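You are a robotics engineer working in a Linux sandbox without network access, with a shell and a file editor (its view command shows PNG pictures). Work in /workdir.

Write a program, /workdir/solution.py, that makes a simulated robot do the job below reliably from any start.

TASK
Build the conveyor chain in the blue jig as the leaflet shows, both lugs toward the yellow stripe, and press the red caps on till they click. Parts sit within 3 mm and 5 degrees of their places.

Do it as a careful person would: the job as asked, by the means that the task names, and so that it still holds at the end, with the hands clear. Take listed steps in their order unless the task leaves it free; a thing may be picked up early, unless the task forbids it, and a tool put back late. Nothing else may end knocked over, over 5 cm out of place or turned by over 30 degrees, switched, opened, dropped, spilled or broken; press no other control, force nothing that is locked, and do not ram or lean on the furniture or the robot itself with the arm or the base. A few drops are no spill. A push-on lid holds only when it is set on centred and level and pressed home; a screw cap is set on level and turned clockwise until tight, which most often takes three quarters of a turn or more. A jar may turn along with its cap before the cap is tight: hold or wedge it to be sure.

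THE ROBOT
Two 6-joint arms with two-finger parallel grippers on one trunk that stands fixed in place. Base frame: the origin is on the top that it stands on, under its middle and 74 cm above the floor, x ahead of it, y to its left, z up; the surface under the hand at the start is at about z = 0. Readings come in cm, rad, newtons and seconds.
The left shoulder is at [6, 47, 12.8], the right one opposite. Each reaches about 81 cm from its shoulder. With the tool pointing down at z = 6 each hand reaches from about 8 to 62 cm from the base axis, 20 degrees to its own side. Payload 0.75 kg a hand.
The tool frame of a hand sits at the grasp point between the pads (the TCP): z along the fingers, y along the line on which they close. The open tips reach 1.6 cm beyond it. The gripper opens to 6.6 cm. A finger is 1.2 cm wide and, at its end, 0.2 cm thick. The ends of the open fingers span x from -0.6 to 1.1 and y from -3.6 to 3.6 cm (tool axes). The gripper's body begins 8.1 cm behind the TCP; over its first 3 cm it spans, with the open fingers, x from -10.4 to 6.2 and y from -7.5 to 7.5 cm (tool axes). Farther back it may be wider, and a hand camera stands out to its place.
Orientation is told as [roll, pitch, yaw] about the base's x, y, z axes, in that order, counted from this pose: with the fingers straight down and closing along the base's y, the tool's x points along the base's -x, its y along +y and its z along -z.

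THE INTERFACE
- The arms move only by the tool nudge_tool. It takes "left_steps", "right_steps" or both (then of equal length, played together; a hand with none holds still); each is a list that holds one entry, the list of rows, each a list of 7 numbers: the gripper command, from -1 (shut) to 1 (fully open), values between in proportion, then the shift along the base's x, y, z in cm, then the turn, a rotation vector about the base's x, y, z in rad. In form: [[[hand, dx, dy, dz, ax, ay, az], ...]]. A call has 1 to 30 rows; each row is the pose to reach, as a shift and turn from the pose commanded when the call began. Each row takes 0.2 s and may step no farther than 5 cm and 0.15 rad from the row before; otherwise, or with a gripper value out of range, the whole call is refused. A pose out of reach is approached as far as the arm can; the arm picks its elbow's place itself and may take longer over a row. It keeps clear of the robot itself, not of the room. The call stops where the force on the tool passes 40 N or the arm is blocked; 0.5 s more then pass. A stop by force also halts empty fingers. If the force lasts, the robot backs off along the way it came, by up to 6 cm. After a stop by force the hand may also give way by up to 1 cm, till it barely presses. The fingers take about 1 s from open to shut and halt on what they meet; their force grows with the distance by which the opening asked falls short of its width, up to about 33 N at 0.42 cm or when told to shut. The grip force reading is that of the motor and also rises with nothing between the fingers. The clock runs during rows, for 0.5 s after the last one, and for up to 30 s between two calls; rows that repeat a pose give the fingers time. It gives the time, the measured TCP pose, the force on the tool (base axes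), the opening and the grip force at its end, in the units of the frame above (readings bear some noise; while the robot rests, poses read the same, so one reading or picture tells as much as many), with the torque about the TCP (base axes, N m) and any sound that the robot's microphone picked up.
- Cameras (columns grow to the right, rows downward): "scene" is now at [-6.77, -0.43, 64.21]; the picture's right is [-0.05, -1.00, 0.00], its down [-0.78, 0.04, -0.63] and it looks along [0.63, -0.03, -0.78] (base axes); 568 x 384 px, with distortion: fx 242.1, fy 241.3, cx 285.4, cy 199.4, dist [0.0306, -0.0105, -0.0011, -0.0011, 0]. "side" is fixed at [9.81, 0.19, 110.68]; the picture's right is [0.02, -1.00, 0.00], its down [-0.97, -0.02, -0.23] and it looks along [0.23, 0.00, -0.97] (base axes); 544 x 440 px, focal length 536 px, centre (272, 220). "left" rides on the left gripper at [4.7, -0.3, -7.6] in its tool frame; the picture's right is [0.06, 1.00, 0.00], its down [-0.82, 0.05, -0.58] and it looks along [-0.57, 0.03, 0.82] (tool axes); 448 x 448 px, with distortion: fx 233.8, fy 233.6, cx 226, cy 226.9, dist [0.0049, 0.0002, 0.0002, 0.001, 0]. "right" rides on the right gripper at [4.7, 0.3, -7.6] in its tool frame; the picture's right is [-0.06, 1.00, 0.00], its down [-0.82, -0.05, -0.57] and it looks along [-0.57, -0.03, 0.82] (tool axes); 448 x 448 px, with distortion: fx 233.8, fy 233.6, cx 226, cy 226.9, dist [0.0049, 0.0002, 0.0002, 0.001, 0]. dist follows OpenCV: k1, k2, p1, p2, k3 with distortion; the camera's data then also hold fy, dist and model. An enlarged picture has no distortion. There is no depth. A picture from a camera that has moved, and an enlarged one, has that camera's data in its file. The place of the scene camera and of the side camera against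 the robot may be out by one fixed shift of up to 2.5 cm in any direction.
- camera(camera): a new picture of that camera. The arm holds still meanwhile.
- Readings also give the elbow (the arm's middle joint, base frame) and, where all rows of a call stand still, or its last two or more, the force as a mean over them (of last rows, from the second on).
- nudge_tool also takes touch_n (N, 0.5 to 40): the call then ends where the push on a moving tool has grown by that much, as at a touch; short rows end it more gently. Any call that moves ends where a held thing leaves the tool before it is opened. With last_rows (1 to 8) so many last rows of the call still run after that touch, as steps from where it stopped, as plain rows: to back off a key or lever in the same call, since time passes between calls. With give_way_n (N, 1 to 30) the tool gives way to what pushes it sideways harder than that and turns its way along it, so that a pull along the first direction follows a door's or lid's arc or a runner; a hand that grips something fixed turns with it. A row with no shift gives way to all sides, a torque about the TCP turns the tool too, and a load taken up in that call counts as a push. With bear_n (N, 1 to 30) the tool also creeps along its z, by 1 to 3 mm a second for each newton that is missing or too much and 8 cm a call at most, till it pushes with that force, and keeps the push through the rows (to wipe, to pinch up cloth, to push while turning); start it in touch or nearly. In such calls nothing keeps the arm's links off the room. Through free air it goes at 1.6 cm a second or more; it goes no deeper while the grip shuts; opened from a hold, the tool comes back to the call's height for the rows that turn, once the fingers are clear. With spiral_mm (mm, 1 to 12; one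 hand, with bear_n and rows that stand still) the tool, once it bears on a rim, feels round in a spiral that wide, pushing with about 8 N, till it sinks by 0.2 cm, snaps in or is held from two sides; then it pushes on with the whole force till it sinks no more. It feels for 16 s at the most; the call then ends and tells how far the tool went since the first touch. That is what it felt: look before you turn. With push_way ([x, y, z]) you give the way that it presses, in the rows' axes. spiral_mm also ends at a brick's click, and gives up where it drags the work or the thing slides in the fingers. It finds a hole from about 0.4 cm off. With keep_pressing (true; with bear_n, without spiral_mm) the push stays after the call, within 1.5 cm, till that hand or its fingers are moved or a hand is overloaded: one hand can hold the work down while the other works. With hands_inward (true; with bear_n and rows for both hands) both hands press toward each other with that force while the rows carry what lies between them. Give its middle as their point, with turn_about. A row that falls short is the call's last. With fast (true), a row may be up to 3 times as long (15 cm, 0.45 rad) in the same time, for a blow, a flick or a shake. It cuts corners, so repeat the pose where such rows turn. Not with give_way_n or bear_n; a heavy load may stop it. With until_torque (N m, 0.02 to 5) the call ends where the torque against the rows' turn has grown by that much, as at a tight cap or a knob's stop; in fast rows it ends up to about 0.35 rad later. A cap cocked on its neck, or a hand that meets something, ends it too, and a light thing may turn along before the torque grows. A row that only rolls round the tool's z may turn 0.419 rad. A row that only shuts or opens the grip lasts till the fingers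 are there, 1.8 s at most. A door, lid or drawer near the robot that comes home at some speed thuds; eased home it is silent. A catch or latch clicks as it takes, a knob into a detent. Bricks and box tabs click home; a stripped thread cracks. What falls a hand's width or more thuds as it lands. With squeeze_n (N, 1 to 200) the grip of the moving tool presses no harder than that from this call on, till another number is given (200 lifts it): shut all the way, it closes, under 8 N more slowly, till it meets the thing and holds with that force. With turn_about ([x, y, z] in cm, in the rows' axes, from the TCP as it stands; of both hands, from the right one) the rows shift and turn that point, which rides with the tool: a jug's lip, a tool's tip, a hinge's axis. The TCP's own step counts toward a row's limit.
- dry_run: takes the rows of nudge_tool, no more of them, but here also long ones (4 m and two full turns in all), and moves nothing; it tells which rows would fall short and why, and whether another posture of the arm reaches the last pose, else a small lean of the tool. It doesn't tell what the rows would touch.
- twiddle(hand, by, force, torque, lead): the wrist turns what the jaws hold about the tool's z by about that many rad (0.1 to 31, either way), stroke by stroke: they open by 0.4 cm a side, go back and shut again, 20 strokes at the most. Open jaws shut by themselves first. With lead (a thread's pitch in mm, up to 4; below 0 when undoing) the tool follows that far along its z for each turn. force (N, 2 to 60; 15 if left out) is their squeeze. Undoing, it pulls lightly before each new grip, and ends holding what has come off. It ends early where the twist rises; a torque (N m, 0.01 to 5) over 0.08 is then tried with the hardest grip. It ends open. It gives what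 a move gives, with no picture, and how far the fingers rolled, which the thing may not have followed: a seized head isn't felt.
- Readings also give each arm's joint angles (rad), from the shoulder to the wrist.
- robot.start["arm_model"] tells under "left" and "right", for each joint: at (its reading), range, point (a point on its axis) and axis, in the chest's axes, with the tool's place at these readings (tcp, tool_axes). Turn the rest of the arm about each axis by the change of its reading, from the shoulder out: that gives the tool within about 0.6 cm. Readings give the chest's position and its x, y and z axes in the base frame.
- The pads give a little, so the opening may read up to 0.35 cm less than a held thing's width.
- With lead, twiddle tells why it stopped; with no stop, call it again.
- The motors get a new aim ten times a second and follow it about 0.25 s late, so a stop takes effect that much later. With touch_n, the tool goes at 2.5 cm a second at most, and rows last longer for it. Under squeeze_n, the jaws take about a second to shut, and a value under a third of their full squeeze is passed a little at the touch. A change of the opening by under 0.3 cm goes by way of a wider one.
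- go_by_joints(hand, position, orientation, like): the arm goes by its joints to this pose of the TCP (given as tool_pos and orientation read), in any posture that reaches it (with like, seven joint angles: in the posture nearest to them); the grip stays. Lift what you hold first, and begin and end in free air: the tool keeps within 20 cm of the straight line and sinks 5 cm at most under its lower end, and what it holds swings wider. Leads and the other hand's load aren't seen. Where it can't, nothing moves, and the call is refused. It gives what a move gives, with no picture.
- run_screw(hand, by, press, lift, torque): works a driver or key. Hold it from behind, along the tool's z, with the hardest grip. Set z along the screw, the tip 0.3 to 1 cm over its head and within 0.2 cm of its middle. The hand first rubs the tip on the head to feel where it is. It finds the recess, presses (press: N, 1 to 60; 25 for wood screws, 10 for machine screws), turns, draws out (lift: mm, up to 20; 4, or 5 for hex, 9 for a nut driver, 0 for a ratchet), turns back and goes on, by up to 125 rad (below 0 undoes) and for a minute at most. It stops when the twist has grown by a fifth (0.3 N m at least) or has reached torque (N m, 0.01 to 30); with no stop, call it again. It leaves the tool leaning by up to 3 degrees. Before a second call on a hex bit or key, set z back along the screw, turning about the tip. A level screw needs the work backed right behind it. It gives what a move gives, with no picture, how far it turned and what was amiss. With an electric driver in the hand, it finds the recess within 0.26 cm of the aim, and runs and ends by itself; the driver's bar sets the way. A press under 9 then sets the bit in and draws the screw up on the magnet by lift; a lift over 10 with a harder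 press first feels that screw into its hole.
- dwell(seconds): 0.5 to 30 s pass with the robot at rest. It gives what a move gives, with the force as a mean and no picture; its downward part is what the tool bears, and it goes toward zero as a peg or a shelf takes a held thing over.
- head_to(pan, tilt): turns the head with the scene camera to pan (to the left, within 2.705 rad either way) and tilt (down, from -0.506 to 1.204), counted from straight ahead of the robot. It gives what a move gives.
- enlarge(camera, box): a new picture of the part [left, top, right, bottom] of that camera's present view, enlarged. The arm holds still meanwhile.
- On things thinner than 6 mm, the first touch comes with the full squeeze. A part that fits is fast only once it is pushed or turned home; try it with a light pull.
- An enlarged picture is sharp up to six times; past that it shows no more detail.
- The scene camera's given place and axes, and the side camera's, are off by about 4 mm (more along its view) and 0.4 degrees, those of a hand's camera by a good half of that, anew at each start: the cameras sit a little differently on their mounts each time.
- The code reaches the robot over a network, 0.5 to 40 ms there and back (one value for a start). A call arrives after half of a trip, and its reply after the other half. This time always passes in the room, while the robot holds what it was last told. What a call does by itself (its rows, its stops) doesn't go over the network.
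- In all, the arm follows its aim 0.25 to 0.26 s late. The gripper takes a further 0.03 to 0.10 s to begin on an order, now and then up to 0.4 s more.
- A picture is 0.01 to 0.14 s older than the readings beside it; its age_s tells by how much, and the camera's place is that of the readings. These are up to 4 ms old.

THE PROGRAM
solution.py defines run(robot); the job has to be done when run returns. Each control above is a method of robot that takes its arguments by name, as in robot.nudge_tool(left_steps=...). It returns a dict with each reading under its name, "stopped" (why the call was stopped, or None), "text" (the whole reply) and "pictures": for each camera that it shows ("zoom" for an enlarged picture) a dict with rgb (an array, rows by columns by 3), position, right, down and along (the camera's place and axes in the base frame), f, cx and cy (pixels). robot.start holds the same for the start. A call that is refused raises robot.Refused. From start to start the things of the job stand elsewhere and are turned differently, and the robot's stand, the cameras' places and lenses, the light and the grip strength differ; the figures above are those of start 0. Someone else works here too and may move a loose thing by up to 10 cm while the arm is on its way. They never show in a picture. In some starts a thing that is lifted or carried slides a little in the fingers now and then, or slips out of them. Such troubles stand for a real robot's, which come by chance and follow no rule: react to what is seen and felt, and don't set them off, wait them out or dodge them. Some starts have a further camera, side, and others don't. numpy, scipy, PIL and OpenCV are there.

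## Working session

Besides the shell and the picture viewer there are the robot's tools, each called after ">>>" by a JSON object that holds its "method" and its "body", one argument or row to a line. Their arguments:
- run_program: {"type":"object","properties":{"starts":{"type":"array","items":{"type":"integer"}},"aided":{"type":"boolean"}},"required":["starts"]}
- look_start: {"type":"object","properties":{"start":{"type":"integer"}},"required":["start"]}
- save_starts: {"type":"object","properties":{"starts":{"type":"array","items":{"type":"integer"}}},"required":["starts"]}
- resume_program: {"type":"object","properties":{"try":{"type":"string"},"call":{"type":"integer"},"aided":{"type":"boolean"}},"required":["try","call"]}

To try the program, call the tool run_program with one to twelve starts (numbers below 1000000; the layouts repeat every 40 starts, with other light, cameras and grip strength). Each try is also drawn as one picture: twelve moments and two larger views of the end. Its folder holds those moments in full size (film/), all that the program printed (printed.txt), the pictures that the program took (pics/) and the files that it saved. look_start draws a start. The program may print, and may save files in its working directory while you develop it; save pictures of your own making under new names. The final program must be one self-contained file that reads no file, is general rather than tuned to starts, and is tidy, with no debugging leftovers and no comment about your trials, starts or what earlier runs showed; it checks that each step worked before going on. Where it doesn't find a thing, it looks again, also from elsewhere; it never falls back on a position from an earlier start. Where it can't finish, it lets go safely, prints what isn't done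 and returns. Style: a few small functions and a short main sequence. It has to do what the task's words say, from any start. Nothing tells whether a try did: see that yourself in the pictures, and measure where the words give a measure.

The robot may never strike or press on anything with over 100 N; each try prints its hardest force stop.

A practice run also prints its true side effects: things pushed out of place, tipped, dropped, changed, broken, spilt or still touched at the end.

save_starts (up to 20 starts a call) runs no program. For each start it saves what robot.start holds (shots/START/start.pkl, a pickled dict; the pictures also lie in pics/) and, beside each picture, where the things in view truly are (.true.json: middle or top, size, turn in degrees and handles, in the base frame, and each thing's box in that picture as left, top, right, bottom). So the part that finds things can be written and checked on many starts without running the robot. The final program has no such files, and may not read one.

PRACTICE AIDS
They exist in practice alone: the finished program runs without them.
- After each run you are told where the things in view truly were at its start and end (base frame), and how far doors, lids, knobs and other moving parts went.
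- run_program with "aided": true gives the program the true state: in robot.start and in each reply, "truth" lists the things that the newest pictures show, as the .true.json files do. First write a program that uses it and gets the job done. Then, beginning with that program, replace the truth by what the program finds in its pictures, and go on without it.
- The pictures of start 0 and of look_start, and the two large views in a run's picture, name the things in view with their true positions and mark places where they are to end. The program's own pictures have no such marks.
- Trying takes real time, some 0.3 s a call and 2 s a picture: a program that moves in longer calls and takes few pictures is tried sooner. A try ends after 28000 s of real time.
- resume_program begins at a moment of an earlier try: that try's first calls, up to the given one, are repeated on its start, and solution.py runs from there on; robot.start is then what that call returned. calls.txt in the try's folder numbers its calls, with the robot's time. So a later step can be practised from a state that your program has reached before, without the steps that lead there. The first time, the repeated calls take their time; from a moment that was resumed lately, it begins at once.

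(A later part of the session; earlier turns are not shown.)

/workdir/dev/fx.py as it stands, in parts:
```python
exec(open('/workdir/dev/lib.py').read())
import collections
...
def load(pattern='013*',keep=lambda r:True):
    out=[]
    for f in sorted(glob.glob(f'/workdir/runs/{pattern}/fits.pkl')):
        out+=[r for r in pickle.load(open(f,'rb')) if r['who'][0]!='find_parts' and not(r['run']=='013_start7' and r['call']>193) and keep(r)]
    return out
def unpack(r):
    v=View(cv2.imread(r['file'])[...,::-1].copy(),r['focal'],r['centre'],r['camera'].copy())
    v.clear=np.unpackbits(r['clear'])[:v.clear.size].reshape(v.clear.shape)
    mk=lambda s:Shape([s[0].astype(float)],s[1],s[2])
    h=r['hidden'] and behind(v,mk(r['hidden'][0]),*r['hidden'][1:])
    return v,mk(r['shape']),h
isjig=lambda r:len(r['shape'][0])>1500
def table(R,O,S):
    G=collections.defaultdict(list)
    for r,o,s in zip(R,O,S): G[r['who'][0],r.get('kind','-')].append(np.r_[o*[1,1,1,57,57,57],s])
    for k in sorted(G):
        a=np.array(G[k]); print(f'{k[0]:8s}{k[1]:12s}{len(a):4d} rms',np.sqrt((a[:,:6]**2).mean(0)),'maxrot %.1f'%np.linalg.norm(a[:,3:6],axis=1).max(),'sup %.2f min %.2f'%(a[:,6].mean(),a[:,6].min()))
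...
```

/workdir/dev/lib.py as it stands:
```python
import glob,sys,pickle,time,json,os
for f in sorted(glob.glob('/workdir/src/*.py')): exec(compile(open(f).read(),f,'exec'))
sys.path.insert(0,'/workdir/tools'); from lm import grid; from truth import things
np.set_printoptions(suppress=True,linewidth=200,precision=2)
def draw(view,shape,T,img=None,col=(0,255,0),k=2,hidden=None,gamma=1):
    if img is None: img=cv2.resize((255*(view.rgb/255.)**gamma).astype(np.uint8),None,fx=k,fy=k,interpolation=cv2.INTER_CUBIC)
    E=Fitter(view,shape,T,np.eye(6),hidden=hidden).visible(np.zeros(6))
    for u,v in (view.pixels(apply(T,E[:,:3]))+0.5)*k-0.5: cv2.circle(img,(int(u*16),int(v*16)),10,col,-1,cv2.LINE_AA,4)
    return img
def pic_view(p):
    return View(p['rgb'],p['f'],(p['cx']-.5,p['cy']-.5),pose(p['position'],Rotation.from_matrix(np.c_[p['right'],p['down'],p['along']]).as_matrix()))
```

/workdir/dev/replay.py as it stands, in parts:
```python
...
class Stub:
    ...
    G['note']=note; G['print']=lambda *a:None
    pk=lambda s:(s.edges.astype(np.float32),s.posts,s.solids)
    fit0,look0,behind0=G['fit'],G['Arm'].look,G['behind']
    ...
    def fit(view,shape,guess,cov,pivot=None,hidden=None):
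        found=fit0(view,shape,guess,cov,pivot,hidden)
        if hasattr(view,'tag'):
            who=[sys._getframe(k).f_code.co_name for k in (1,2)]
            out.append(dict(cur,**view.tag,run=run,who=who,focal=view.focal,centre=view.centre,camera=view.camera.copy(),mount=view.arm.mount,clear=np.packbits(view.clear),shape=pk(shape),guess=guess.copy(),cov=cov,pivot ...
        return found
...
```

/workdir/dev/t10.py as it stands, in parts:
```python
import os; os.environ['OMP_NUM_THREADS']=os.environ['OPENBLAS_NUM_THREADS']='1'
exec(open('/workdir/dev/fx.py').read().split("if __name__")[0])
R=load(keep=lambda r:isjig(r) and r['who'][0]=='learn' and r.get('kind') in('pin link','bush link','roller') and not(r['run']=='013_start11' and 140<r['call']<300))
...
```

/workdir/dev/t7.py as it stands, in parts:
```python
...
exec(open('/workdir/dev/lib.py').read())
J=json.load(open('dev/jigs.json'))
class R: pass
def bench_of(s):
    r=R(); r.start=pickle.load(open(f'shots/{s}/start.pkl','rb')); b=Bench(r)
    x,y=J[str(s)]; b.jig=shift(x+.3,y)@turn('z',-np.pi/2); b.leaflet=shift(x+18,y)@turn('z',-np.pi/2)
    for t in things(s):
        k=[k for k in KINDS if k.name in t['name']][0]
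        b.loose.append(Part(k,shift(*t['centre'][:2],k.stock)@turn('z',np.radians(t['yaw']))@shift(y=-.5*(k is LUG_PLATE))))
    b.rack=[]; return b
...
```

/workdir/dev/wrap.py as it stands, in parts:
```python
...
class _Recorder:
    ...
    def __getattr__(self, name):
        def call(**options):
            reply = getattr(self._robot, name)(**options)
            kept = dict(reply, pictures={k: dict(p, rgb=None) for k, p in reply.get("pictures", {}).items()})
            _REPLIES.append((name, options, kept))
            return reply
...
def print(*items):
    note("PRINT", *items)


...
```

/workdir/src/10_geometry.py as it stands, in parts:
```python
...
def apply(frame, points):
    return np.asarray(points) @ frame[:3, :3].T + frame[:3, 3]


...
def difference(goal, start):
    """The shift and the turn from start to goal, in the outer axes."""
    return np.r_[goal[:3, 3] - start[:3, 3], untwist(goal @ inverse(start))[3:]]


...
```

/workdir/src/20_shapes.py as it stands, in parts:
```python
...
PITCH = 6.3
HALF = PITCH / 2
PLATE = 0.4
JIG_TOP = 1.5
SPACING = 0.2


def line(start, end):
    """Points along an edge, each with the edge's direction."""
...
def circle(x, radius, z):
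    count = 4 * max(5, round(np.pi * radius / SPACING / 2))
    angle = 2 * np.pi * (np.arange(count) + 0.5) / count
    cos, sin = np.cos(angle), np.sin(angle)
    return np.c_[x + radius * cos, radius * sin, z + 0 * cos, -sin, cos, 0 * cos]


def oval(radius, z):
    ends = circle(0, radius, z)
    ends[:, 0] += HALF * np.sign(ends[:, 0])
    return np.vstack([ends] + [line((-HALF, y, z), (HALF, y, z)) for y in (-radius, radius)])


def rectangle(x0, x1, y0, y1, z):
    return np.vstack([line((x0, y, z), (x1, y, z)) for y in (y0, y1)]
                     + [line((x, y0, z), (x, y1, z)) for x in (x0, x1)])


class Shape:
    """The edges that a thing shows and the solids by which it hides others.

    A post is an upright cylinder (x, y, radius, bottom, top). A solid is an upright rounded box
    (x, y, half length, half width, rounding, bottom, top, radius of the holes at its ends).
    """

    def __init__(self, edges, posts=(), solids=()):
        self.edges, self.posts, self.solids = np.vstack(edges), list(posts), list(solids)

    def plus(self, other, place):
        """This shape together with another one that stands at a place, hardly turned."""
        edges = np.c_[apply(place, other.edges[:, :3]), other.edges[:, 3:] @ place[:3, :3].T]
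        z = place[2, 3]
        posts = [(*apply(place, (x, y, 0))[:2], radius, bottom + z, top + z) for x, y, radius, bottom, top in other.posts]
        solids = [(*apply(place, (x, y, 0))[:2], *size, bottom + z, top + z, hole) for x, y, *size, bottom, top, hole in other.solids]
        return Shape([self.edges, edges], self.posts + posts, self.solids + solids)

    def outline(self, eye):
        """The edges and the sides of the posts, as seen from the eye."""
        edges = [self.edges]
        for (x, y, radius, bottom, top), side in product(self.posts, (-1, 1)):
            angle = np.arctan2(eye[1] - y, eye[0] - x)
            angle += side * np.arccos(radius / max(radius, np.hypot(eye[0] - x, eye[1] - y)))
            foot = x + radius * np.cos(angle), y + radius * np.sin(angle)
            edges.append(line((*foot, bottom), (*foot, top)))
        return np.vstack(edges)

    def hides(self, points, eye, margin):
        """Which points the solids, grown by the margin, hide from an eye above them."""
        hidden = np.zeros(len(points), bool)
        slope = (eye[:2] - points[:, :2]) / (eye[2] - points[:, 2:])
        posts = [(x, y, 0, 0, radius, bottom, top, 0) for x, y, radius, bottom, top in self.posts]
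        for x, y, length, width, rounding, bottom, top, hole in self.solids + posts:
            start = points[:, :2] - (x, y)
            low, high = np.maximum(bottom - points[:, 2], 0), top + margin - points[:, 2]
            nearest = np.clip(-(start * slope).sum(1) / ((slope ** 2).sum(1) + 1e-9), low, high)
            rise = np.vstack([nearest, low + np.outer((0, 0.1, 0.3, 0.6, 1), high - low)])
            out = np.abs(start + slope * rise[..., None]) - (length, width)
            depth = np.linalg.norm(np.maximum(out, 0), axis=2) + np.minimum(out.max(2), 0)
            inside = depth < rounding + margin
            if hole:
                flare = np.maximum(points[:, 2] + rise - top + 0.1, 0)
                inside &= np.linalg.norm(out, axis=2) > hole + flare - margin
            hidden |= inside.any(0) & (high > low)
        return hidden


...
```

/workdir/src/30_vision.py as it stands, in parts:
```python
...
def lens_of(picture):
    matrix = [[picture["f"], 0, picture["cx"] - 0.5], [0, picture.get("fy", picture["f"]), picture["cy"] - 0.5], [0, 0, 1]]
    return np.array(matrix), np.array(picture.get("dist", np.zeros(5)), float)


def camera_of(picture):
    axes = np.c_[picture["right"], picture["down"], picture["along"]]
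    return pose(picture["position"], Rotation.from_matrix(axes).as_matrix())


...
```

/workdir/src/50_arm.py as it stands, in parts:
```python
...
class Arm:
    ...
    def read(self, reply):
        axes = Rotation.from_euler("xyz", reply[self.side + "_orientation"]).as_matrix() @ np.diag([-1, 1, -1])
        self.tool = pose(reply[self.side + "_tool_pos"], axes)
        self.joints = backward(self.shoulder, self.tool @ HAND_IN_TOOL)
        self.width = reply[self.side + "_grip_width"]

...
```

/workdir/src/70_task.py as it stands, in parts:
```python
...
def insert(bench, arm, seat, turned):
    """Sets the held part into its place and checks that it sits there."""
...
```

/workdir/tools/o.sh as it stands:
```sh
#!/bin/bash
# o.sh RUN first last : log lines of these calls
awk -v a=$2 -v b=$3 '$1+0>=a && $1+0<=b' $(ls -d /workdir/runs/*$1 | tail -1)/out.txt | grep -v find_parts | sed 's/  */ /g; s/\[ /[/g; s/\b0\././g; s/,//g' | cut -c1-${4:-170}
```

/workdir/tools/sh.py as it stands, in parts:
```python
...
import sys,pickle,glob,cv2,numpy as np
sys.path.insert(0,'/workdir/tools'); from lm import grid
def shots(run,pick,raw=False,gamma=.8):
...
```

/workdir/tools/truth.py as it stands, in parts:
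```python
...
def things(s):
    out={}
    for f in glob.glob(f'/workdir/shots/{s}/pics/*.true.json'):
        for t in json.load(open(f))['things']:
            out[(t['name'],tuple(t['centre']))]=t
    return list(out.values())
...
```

View /workdir/view/a.png

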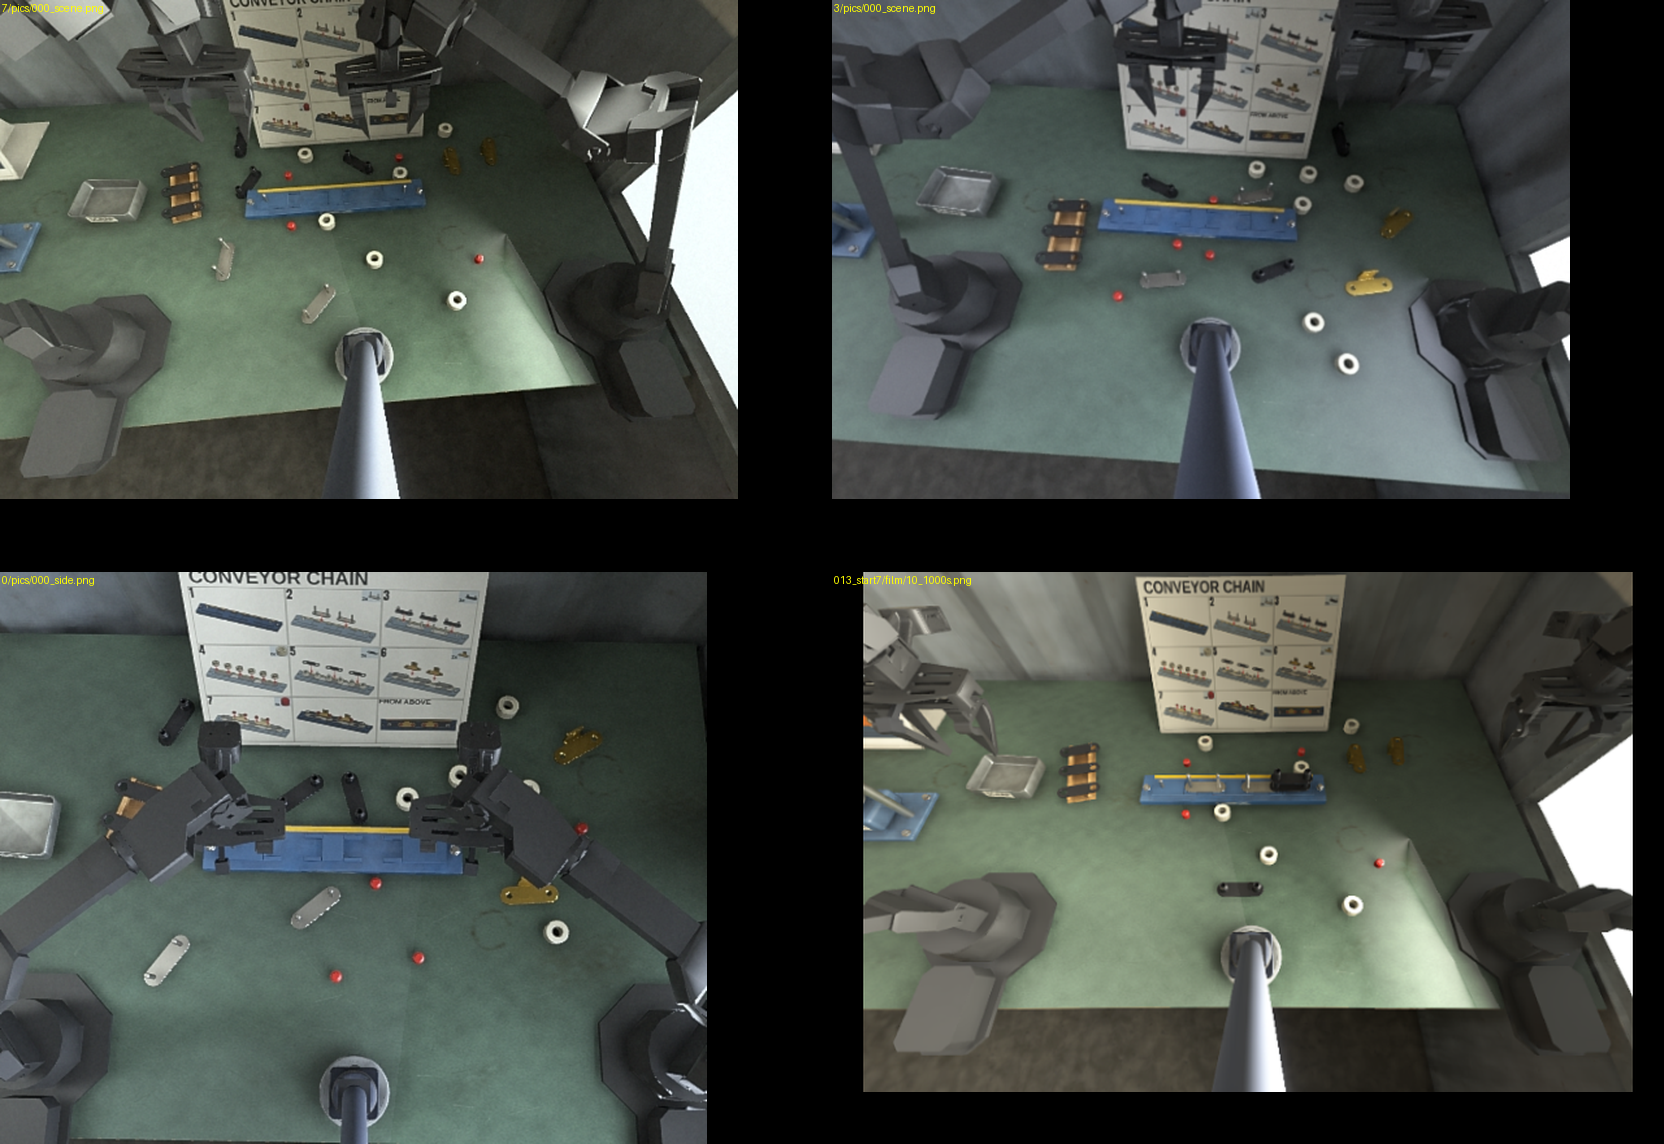

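```bash
cd /workdir && python - <<'E'
exec(open('/workdir/dev/lib.py').read())
J=json.load(open('dev/jigs.json'))
for s,px in ((7,[(82,181),(146,180),(133,219),(69,216)]),(3,[(938-832,167),(1006-832,171),(985-832,216),(917-832,206)])):
    p=pickle.load(open(f'shots/{s}/start.pkl','rb'))['pictures']['scene']
    r=cv2.undistortPoints(np.array(px,float)[:,None]/1.3,*lens_of(p))[:,0]; C=camera_of(p)
    d=np.c_[r,np.ones(4)]@C[:3,:3].T
    print(s,(C[:3,3]+d*((3.5-C[2,3])/d[:,2:]))[:,:2]-J[str(s)])
A=np.array([np.subtract(t['centre'][:2],J[str(s)]) for s in range(20) for t in things(s)])
print(A.min(0),A.max(0)); print(np.sort(A[:,1])[:5],np.sort(A[:,1])[-8:],np.sort(A[:,0])[:5],np.sort(A[:,0])[-5:])
E
```

```text
7 [[ 7.45 57.31]
 [ 6.71 43.01]
 [-3.94 43.51]
 [-2.12 57.24]]
3 [[ 7.68 57.91]
 [ 7.82 42.89]
 [-3.87 43.56]
 [-2.58 58.2 ]]
[-32.3 -48.8] [28.8 39.8]
[-48.8 -48.1 -47.6 -47.2 -46.8] [35.2 35.5 35.5 35.6 35.7 36.5 37.6 39.8] [-32.3 -29.9 -28.4 -28.2 -27. ] [26.3 26.3 27.4 28.6 28.8]
```

```bash
cd /workdir && python - <<'E'
import re
s=open('src/20_shapes.py').read()
a=s.index('class Shape:'); 
new='''class Shape:
    """The edges that a thing shows and the solids by which it hides others.

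    A solid is an upright rounded box: x, y, half length, half width, rounding, bottom, top and
    the radius of the holes at its ends.
    """

    def __init__(self, edges, solids=()):
        self.edges, self.solids = np.vstack(edges), list(solids)

    def plus(self, other, place):
        """This shape together with another one that stands at a place, hardly turned."""
        edges = np.c_[apply(place, other.edges[:, :3]), other.edges[:, 3:] @ place[:3, :3].T]
        solids = [(*apply(place, (x, y, 0))[:2], *size, bottom + place[2, 3], top + place[2, 3], hole)
                  for x, y, *size, bottom, top, hole in other.solids]
        return Shape([self.edges, edges], self.solids + solids)

    def outline(self, eye):
        """The edges and the sides of the round solids, as seen from the eye."""
        edges = [self.edges]
        for (x, y, length, _, radius, bottom, top, _), side in product(self.solids, (-1, 1)):
            if not length:
                angle = np.arctan2(eye[1] - y, eye[0] - x)
                angle += side * np.arccos(radius / max(radius, np.hypot(eye[0] - x, eye[1] - y)))
                foot = x + radius * np.cos(angle), y + radius * np.sin(angle)
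                edges.append(line((*foot, bottom), (*foot, top)))
        return np.vstack(edges)

    def hides(self, points, eye, margin):
        """Which points the solids, grown by the margin, hide from the eye."""
        hidden = np.zeros(len(points), bool)
        rays = (eye - points) / np.linalg.norm(eye - points, axis=1, keepdims=True)
        for x, y, length, width, rounding, bottom, top, hole in self.solids:
            start = points - (x, y, 0)
            levels = (np.array([[bottom - margin], [top + margin]]) - points[:, 2]) / rays[:, 2]
            near, far = np.clip(np.sort(levels, axis=0), 0, 12)
            nearest = np.clip(-(start * rays)[:, :2].sum(1) / (1 + 1e-9 - rays[:, 2] ** 2), near, far)
            track = start + rays * np.vstack([nearest, near + np.outer((0, 0.1, 0.3, 0.6, 1), far - near)])[..., None]
            out = np.abs(track[..., :2]) - (length, width)
            inside = np.linalg.norm(np.maximum(out, 0), axis=2) + np.minimum(out.max(2), 0) < rounding + margin
            if hole:
                inside &= np.linalg.norm(out, axis=2) > hole + np.maximum(track[..., 2] - top + 0.1, 0) - margin
            hidden |= inside.any(0) & (far > near)
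        return hidden


def post(x, radius, bottom, top, hole=0.0):
    return x, 0, 0, 0, radius, bottom, top, hole


def slab(x, y, length, width, top):
    return x, y, length, width, 0, 0, top, 0


def link_shape(rings, posts=(), hole=0.0):
    """A chain plate with the given rings (radius, z) and posts (radius, bottom, top) at both of its ends."""
    ends = (-HALF, HALF)
    return Shape([oval(1.385, PLATE - 0.015), oval(1.4, 0.05)] + [circle(x, *ring) for x in ends for ring in rings],
                 [(0, 0, HALF, 0, 1.385, 0.07, PLATE - 0.015, hole)] + [post(x, *size) for x in ends for size in posts])


def lug_plate_shape():
    plate = link_shape([(0.53, PLATE), (0.43, 0.3), (0.43, 0.1)], hole=0.43)
    edges = [plate.edges[(abs(plate.edges[:, 0]) > 1.5) | (plate.edges[:, 1] < 0)],
             rectangle(-1.5, 1.5, 2.02, 2.4, 2.7), line((-1.5, 2.4, 0), (1.5, 2.4, 0))]
    for x in (-1.5, 1.5):
        edges += [line((x, 2.02, PLATE), (x, 2.02, 2.7)), line((x, 2.4, 0), (x, 2.4, 2.7)),
                  line((x, 1.4, PLATE), (x, 2.02, PLATE))]
    return Shape(edges, plate.solids + [slab(0, 2.21, 1.5, 0.19, 2.7), slab(0, 1.7, 1.5, 0.4, PLATE)])


def jig_shape():
    rim, pads = JIG_TOP - 0.02, JIG_TOP + PLATE
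    edges = [line((-20.45, -3.63, rim), (20.45, -3.63, rim)), rectangle(-18.04, 18.04, 2.75, 3.55, JIG_TOP),
             rectangle(-1.63, 1.63, -2.15, 2.15, pads)]
    solids = [slab(0, 0, 20.45, 3.63, rim), slab(0, 0, 1.63, 2.15, pads)]
    for end in (-1, 1):
        x = end * 2.5 * PITCH
        edges += [line((end * 20.45, -3.63, rim), (end * 20.45, 3.63, rim)), circle(end * 19.3, 0.75, JIG_TOP + 0.12),
                  rectangle(end * 10.97, end * 17.95, -2.15, 2.15, pads), circle(x, 0.28, 4.2), circle(x, 0.4, 4.0)]
        solids += [post(x, 0.4, pads, 4.0), slab(end * 14.46, 0, 3.49, 2.15, pads)]
        for side, (near, far) in product((-1, 1), ((1.7, 4.55), (8.05, 10.9))):
            edges.append(rectangle(end * near, end * far, side * 1.52, side * 2.15, pads))
            solids.append(slab(end * (near + far) / 2, side * 1.835, (far - near) / 2, 0.315, pads))
    return Shape(edges, solids)


def finger_shape(opening):
    """The outline of the two fingertips in the hand's frame."""
    edges = []
    for side in (-1, 1):
        y = side * opening / 2
        edges += [line((-0.52, y, 0), (0.52, y, 0)), line((-0.52, y, 0), (-0.92, y, 3.6)),
                  line((0.52, y + side * 0.15, 0), (1.22, y + side * 0.84, 2.6))]
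    return Shape(edges)


JIG = jig_shape()
PIN_SHAPE = link_shape([(0.28, 4.5), (0.4, 4.3)], [(0.4, PLATE, 4.3)])
BUSH_SHAPE = link_shape([(0.78, 2.3), (0.68, 2.6), (0.43, 2.65), (0.43, 0)], [(0.78, PLATE, 2.3), (0.68, 2.3, 2.6)])
INNER_SHAPE = link_shape([(0.83, PLATE), (0.73, 0.3), (0.73, 0.1)], hole=0.73)
LUG_SHAPE = lug_plate_shape()
ROLLER_SHAPE = Shape([circle(0, *ring) for ring in ((1.7, 0.1), (1.7, 1.78), (1.6, 1.88), (0.94, 1.88), (0.84, 1.78), (0.84, 0.1))],
                     [post(0, 1.7, 0.1, 1.78, 0.84)])
CAP_SHAPE = Shape([circle(0, *ring) for ring in ((0.42, 0), (0.816, 0.03), (0.816, 1.245), (0.51, 1.45))], [post(0, 0.816, 0, 1.245)])
LEAFLET = Shape([line((-20.9, 0, 0), (20.9, 0, 0))] + [line((x, 0, 0), (x, 12, 20.8)) for x in (-20.9, 20.9)])

SIDEWAYS = (-100, -90, -70, -50, 50, 70, 90, 100)
UPRIGHT = (-25, -12, 0, 10, 20, 28, 35)
STEEP = tuple(side * tilt for side in (-1, 1) for tilt in range(45, 181, 12))


@dataclass
class Handle:
    """A way to hold a part. Its angles are in degrees."""
    middle: tuple           # the point of the part between the fingers
    width: float
    bottom: float           # the height to which the fingertips reach down
    angles: tuple = (90,)   # the hand's turns about it from which its camera sees the part
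    tilts: tuple = UPRIGHT  # the hand's tilts against the part; above 0 they bring the camera over it

    @property
    def opening(self):
        return max(self.width + 1.2, 3.0)


@dataclass(eq=False)
class Kind:
    name: str
    shape: Shape
    radius: float
    turns: int          # in how many turns about the upright it looks the same
    seats: tuple        # its places along the jig, in pitches
    level: float        # the height of its underside there
    depth: float        # how far it slides down there, from the top of what guides it
    face: float         # the height of its flat top face
    tint: tuple         # that face against the table: log ratios of red, of blue and of brightness
    handles: tuple      # the first is for building it in, the others for when it has fallen over
    rolls: tuple = ()   # its turns about x, in degrees, in which it can lie fallen over
    stock: float = 0.0  # the height at which it is supplied


PIN_LINK = Kind("pin link", PIN_SHAPE, 4.55, 2, (-1, 1), JIG_TOP, 0.4, PLATE, (0.17, 0.04, 0.2),
                (Handle((-HALF, 0, 2.2), 0.8, 0.8, SIDEWAYS), Handle((-HALF, 0, 2.2), 0.8, 0.8, (-90, 90), STEEP)), (104,))
BUSH_LINK = Kind("bush link", BUSH_SHAPE, 4.55, 2, (2, -2, 0), JIG_TOP + 0.4, 4.1, PLATE, (0.15, 0.13, -0.7),
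                 (Handle((-HALF, 0, 1.4), 1.6, 0.6, SIDEWAYS), Handle((-HALF, 0, 1.6), 1.6, 0.6, (-90, 90), STEEP),
                  Handle((0, 0, 0.6), 2.8, 0, (0, 180), (180,))), (108, 180))
ROLLER = Kind("roller", ROLLER_SHAPE, 1.7, 24, (-2.5, -1.5, -0.5, 0.5, 1.5, 2.5), JIG_TOP + 0.8, 2.3, 1.8, (0.15, 0.04, 0.8),
              (Handle((0, 0, 0.9), 3.4, 0.2), Handle((0, 0, 0.9), 3.4, -0.1, tilts=STEEP)), (90,))
INNER_PLATE = Kind("inner plate", INNER_SHAPE, 4.55, 2, (2, 0, -2), JIG_TOP + 2.7, 0.4, PLATE, (0.14, 0.12, -0.45),
                   (Handle((0, 0, 0.2), 2.8, -0.7, (0,)),), stock=1.4)
LUG_PLATE = Kind("lug plate", LUG_SHAPE, 4.55, 1, (-1, 1), JIG_TOP + 3.1, 1.4, PLATE, (0.32, -0.6, 0.1),
                 (Handle((0, 2.2, 1.5), 0.4, 0.65, (0, 180)), Handle((0, 2.2, 1.3), 3.0, 0.4, (-90, 90), STEEP)), (-90, 146))
CAP = Kind("cap", CAP_SHAPE, 0.8, 24, (-1.5, -0.5, 0.5, 1.5), JIG_TOP + 3.8, 0.7, 1.245, (1.2, 0.1, -0.5),
           (Handle((0, 0, 0.7), 1.6, 0.2), Handle((0, 0, 0.7), 1.6, -0.2, tilts=STEEP)), (90, 180))
KINDS = PIN_LINK, BUSH_LINK, ROLLER, INNER_PLATE, LUG_PLATE, CAP
ROUND = ROLLER, CAP


@dataclass(eq=False)
class Part:
    kind: Kind
    pose: np.ndarray
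    flat: bool = True  # whether it is known to lie level on the table or on the rack
'''
open('src/20_shapes.py','w').write(s[:a].replace("JIG_TOP = 1.5\n","JIG_TOP = 1.5\nPIN_TOP = 6.0\n")+new)
E
cat > dev/t11.py <<'E'
import os; os.environ['OMP_NUM_THREADS']=os.environ['OPENBLAS_NUM_THREADS']='1'
exec(open('/workdir/dev/fx.py').read().split("if __name__")[0])
R=load(keep=lambda r:not isjig(r) and 'kind' in r and r['who'][0] in('learn','pick','see_load','inspect'))[::2]
K={k.name:k for k in KINDS}
def one(i):
    r=R[i]; v,s,h=unpack(r); f=fit(v,K[r['kind']].shape,r['guess'],r['cov'],r['pivot'],h); return difference(f.pose,r['pose']),f.support-r['support']
with Pool(2) as p: O,S=map(np.array,zip(*p.map(one,range(len(R)))))
table(R,O,S)
E
python - <<'E'
import sys; sys.path.insert(0,'/workdir/tools'); from sub import sub
sub('dev/fx.py',"Shape([s[0].astype(float)],s[1],s[2])","Shape([s[0].astype(float)],[(x,y,0,0,r,b,t,0) for x,y,r,b,t in s[1]]+list(s[2]))")
sub('dev/replay.py',"s.posts,s.solids","getattr(s,'posts',[]),s.solids")
E
time python dev/t11.py
```

```text
inspect bush link     19 rms [0. 0. 0. 0. 0. 0.] maxrot 0.0 sup 0.00 min 0.00
inspect cap           20 rms [0. 0. 0. 0. 0. 0.] maxrot 0.0 sup 0.00 min 0.00
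inspect inner plate   14 rms [0.   0.   0.   0.01 0.   0.  ] maxrot 0.0 sup -0.00 min -0.00
inspect lug plate     10 rms [0. 0. 0. 0. 0. 0.] maxrot 0.0 sup 0.00 min 0.00
inspect pin link      11 rms [0. 0. 0. 0. 0. 0.] maxrot 0.0 sup 0.00 min 0.00
inspect roller        32 rms [0.02 0.02 0.01 0.48 0.49 0.37] maxrot 2.6 sup 0.01 min -0.01
learn   bush link     21 rms [0.   0.   0.   0.02 0.02 0.02] maxrot 0.1 sup -0.00 min -0.08
learn   cap           20 rms [0. 0. 0. 0. 0. 0.] maxrot 0.0 sup 0.00 min 0.00
learn   inner plate   15 rms [0. 0. 0. 0. 0. 0.] maxrot 0.0 sup 0.00 min 0.00
learn   lug plate     11 rms [0. 0. 0. 0. 0. 0.] maxrot 0.0 sup 0.00 min 0.00
learn   pin link      13 rms [0. 0. 0. 0. 0. 0.] maxrot 0.0 sup 0.00 min 0.00
learn   roller        35 rms [0.   0.   0.   0.08 0.08 0.44] maxrot 1.5 sup 0.00 min -0.01
pick    bush link     19 rms [0.   0.   0.   0.01 0.01 0.01] maxrot 0.1 sup -0.01 min -0.08
pick    cap           21 rms [0. 0. 0. 0. 0. 0.] maxrot 0.0 sup 0.00 min 0.00
pick    inner plate   16 rms [0. 0. 0. 0. 0. 0.] maxrot 0.0 sup 0.00 min 0.00
pick    lug plate     13 rms [0. 0. 0. 0. 0. 0.] maxrot 0.0 sup 0.00 min 0.00
pick    pin link      14 rms [0. 0. 0. 0. 0. 0.] maxrot 0.0 sup 0.00 min 0.00
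pick    roller        35 rms [0.   0.   0.   0.02 0.01 0.14] maxrot 0.6 sup 0.00 min -0.02
see_loadbush link     90 rms [0. 0. 0. 0. 0. 0.] maxrot 0.0 sup 0.00 min 0.00
see_loadcap           80 rms [0. 0. 0. 0. 0. 0.] maxrot 0.0 sup 0.00 min 0.00
see_loadinner plate   65 rms [0. 0. 0. 0. 0. 0.] maxrot 0.0 sup 0.00 min 0.00
see_loadlug plate     40 rms [0.   0.   0.   0.06 0.09 0.02] maxrot 0.6 sup -0.00 min -0.01
see_loadpin link      65 rms [0. 0. 0. 0. 0. 0.] maxrot 0.0 sup 0.00 min 0.00
see_loadroller       140 rms [0.   0.   0.   0.1  0.11 1.15] maxrot 4.2 sup 0.00 min -0.04
real	0m28.724s
user	0m51.969s
sys	0m3.284s
```

```bash
cd /workdir && python - <<'E'
import glob,re,numpy as np
np.set_printoptions(suppress=True,precision=2,linewidth=200)
M=[];S=[];D=[]
for f in glob.glob('runs/01[23]*/out.txt'):
    last=None
    for l in open(f):
        m=re.match(r'\s*(\d+)\s+[lr] (move|settle) [\d.]+ \[(.*?)\] \[(.*?)\]',l)
        if not m: last=None; continue
        v=np.array(m[4].split(),float); tag=(f[5:-8],m[1])
        if m[2]=='move': M.append((round(np.linalg.norm(v[:3]),2),tag,v)); last=None
        else:
            S.append((round(np.linalg.norm(v[:3]),2),tag,v))
            if last is not None: D.append((round(np.sqrt(max(0,v[:3]@last[:3])),2),tag,last[:3],v[:3]))
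            last=v
for A in M,S,D:
    print(len(A)); [print(*a) for a in sorted(A,key=lambda a:-a[0])[:12]]
E
```

```text
3577
9.47 ('013_start7', '578') [  6.62  -6.62   1.4   13.47   5.85 -70.68]
4.29 ('013_start3', '637') [-3.5   0.7  -2.38 -2.3   2.38  2.33]
4.12 ('013_start18', '297') [0.1  0.12 4.12 0.2  0.   0.1 ]
3.86 ('013_start3', '638') [-3.56  0.9  -1.2   2.79 -3.35  2.09]
2.82 ('013_start7', '530') [ 0.66  2.61  0.84  1.72 -1.63  2.07]
1.39 ('012_start5', '401') [-0.39  0.56 -1.21  2.17  1.49  0.12]
1.3 ('013_start7', '232') [-0.08 -0.12  1.29 -1.34 -0.44 -0.34]
1.3 ('013_start7', '282') [ 0.01 -0.15  1.29 -1.33 -0.44 -0.17]
1.25 ('013_start3', '260') [ 0.17  0.24  1.22  0.82 -1.08 -0.25]
1.23 ('013_start7', '196') [-0.12 -0.16  1.21  0.04 -0.15  0.08]
1.2 ('013_start16', '88') [-0.11 -0.26  1.17  0.41 -0.41 -0.15]
1.19 ('013_start12', '448') [-0.27 -0.43 -1.08 -1.21  0.34  0.25]
2720
3.81 ('013_start7', '532') [ 0.82  2.67  2.59  1.47 -2.21  2.59]
1.77 ('013_start7', '387') [-0.06 -0.04 -1.77 -0.77  0.63  0.09]
1.61 ('013_start3', '635') [ 0.89  0.21  1.32  1.49 -1.03 -0.43]
1.57 ('013_start3', '636') [ 0.87  0.18  1.3   1.56 -0.76 -0.61]
1.45 ('013_start7', '388') [-0.56 -0.07 -1.34 -1.09  1.11  0.46]
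1.18 ('013_start13', '421') [ 0.67  0.14  0.96 -0.58 -0.61  0.54]
1.17 ('013_start18', '409') [ 0.3   0.59  0.96  2.27 -2.28  0.63]
1.03 ('013_start7', '474') [ 0.36 -0.08  0.96 -0.83 -1.11  0.17]
1.0 ('013_start7', '475') [ 0.29  0.04  0.96 -0.72 -0.41  0.19]
1.0 ('013_start0', '469') [-0.09 -0.16 -0.98 -0.88  0.17 -0.14]
0.97 ('013_start18', '345') [ 0.27 -0.2   0.91  0.13 -1.11  0.02]
0.97 ('013_start13', '422') [ 0.53  0.18  0.79 -0.68 -0.61  0.68]
1007
1.59 ('013_start3', '636') [0.89 0.21 1.32] [0.87 0.18 1.3 ]
1.55 ('013_start7', '388') [-0.06 -0.04 -1.77] [-0.56 -0.07 -1.34]
1.07 ('013_start13', '422') [0.67 0.14 0.96] [0.53 0.18 0.79]
1.01 ('013_start7', '475') [ 0.36 -0.08  0.96] [0.29 0.04 0.96]
0.87 ('013_start3', '629') [ 0.78 -0.23  0.51] [ 0.82 -0.33  0.08]
0.83 ('013_start3', '630') [ 0.82 -0.33  0.08] [ 0.71 -0.26  0.16]
0.8 ('013_start7', '389') [-0.56 -0.07 -1.34] [ 0.09 -0.44 -0.49]
0.78 ('013_start3', '631') [ 0.71 -0.26  0.16] [ 0.72 -0.26  0.18]
0.72 ('013_start3', '632') [ 0.72 -0.26  0.18] [ 0.56 -0.2   0.33]
0.71 ('013_start3', '633') [ 0.56 -0.2   0.33] [ 0.68 -0.22  0.22]
0.66 ('013_start7', '390') [ 0.09 -0.44 -0.49] [ 0.11 -0.42 -0.5 ]
0.61 ('013_start14', '74') [ 0.08 -0.1   0.6 ] [ 0.09 -0.1   0.59]
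```

```bash
cd /workdir && bash tools/o.sh 013_start7 570 581 250; bash tools/o.sh 013_start14 56 76 150; python - <<'E'
import pickle
start,R,S=pickle.load(open('/workdir/runs/013_start7/log.pkl','rb'))
print(R[576][2]['text'][-900:])
E
```

```text
 571 l move 1053.60 [24.55 39.94 23.56] [-.45 -.06 .56 -.63 -.25 .03] w 6.60 F [-.9 -1.1 -3.7] stops so far: 1 the hardest at 41 N
 572 r move 1057.60 [39.43 -13.58 14.46] [.03 -.32 -.54 -.31 .08 .4 ] w 6.59 F [-4.1 -3.9 .1] stops so far: 1 the hardest at 41 N
 574 r move 1065.00 [25.41 -13.45 15.21] [-. -.2 .21 .14 -.29 .04] w 6.59 F [4.3 4.6 -.1] stops so far: 1 the hardest at 41 N
 575 PART bush link 2 [-7.98 -2.12 -. ] right 2.06 [20. -50. 180.] inf
 578 r move 1077.70 [-4.29 -9.44 11.4 ] [6.62 -6.62 1.4 13.47 5.85 -70.68] w 6.59 F [2.6 -5.7 -1.2] stops so far: 1 the hardest at 41 N
 578 PRINT Looking again as the right arm fell short (out of reach).
 578 TROUBLE the right arm fell short (out of reach)
 579 r move 1080.70 [25.18 -21.99 11.64] [-.34 .1 -.36 -.33 .4 .89] w 6.59 F [-3.3 -4.2 -1.2] stops so far: 1 the hardest at 41 N
 580 r move 1083.00 [24.52 -40.01 23.12] [-.48 -.01 .12 .32 -.7 .75] w 6.59 F [-.1 1.4 -3.4] stops so far: 1 the hardest at 41 N
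 580 PRINT Not finished as a bush link could not be put in. Still to put in: 3 x bush link 6 x roller 3 x inner plate 2 x lug plate 4 x cap.
 56 l settle 86.10 [16.19 20.43 1.45] [.1 -. .05 .03 -.03 -.05] w 2.99 F [1.8 -.9 2.1]
 57 l move 87.50 [16.1 20.55 .76] [.01 .12 -.04 -.07 -.09 -.06] w 2.99 F [.9 -.5 2.4]
 57 PICK pin link [.09 -.07 -.04 -.03 .11 -.06]
 58 l grip 88.40 [16.08 20.63 .75] w .69 F [.9 -1.8 .6]
 59 l move 90.70 [16.04 20.87 10.03] [-.04 .24 .03 -.24 -.18 . ] w .69 F [-.1 -.7 -5.5]
 60 l move 93.50 [36.71 7.46 9.36] [.14 .34 -.64 .65 .41 -.33] w .69 F [-5.3 6.8 -2.6]
 61 l settle 95.00 [36.43 7.36 8.02] [-.13 .23 -.74 .76 .41 -.06] w .69 F [-1.6 3.0 -.3]
 62 fit see_load 204 .71 [.05 -.01 .01 .1 -.21 .04] z 7.31
 62 fit see_load 203 .71 [.05 -.01 -.01 -.05 -.46 .03] z 7.29
 62 HELD [-.11 -3.15 -.75 .13 .17 -89.44]
 62 fit learn 455 .73 [-.07 -.02 -.01 -.17 -.35 -.13] z .00
 62 ALIGN [.08 -.24 -4.98 -.83 -.96 -.11]
 63 l settle 96.60 [36.64 7.1 3.07] [.09 -.02 .04 .02 . -.06] w .69 F [-.1 .7 .2]
 64 l settle 98.30 [36.34 7.31 3.17] [-.22 .2 .14 -.2 .06 -.06] w .69 F [.1 1.3 -.1]
 65 l settle 99.80 [36.67 7.06 2.97] [.11 -.05 -.06 -.09 -.23 .17] w .69 F [1.9 .0 .8]
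 66 l settle 101.30 [36.74 6.99 2.96] [.18 -.13 -.07 .02 .17 .11] w .69 F [.4 .0 1.7]
 67 l settle 102.80 [36.51 6.97 3.11] [-.04 -.15 .08 .02 . -.23] w .69 F [.4 .3 .9]
 68 l settle 104.30 [36.48 7.12 3.1 ] [-.07 . .07 .02 .06 .17] w .69 F [.5 -.6 .5]
 69 fit see_load 206 .75 [.02 .01 .03 .2 .05 -.13] z 2.37
 69 fit see_load 206 .75 [.02 .01 .03 .21 .06 -.14] z 2.38
 69 HELD [-.1 -3.14 -.74 .25 .36 -89.57]
 69 fit align 258 .73 [.03 -.01 .06 -.28 -.04 .08] z .06
 69 ALIGN [.1 .03 -.04 .22 -.29 .04]
 70 l settle 106.00 [36.46 7.1 3.1 ] [-.11 -.05 .04 -.1 -.16 -.05] w .69 F [.3 1.5 .4]
 71 l settle 107.50 [36.56 7.3 2.85] [-.02 .15 -.22 .07 .24 .24] w .69 F [.8 -.4 1.1]
 72 l settle 109.00 [36.61 7.15 3.32] [.03 . .26 .01 .01 .07] w .69 F [1.1 1.0 1.1]
 73 l settle 110.50 [36.66 7.05 3.66] [.08 -.1 .6 -.22 -.11 -.16] w .69 F [-1.4 .6 11.2]
 74 l settle 112.10 [36.66 7.05 3.65] [.09 -.1 .59 -.22 -.16 -.44] w .69 F [-2.1 2.5 12.0]
 74 PRINT Looking again as something is in the way of the left hand.
 74 TROUBLE something is in the way of the left hand
 75 l move 114.00 [36.79 6.92 9.66] [.13 -.13 -.34 .12 -.01 .01] w .69 F [-.2 .1 -4.7]
 76 l move 116.40 [15.7 3.81 10.19] [-.01 -.03 .19 -.24 .04 -.26] w .69 F [1.7 -7.5 -.7]
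9, 0.089]
left_contact_force: [1.1, -1.0, -0.2]
left_ft_torque: [-0.06, 0.02, 0.06]
left_grip_width: 6.6
left_finger_force: 0.2
left_joint angles: [0.356, -0.508, 0.0, 1.958, -0.047, 1.66, 0.442]
left_elbow: [-2.8, 50.3, 41.88]
right_tool_pos: [-3.94, -8.0, 13.05]
right_orientation: [0.05, 0.077, 1.18]
right_contact_force: [1.6, -6.3, -0.3]
right_ft_torque: [0.03, 0.02, -0.05]
right_grip_width: 6.59
right_finger_force: 0.0
right_joint angles: [1.778, 0.208, 0.0, 1.632, 0.089, 1.339, 0.578]
right_elbow: [3.52, -35.21, 40.9]
right hand out of reach, approached as far as the arm can: row 7 (row 7: the arm would meet the robot's body; short by 0.6 cm and 0.07 rad)
right joints allow a turn about the tool's z of: [0.175, 0.0]
chest position: [0.01, -0.02, 12.79]
chest axes: [[1.0, 0.0, 0.0], [0.0, 1.0, 0.0], [0.0, 0.0, 1.0]]
head pan, tilt: [-0.251, 1.101]
stops so far: 1, the hardest at 41 N
```

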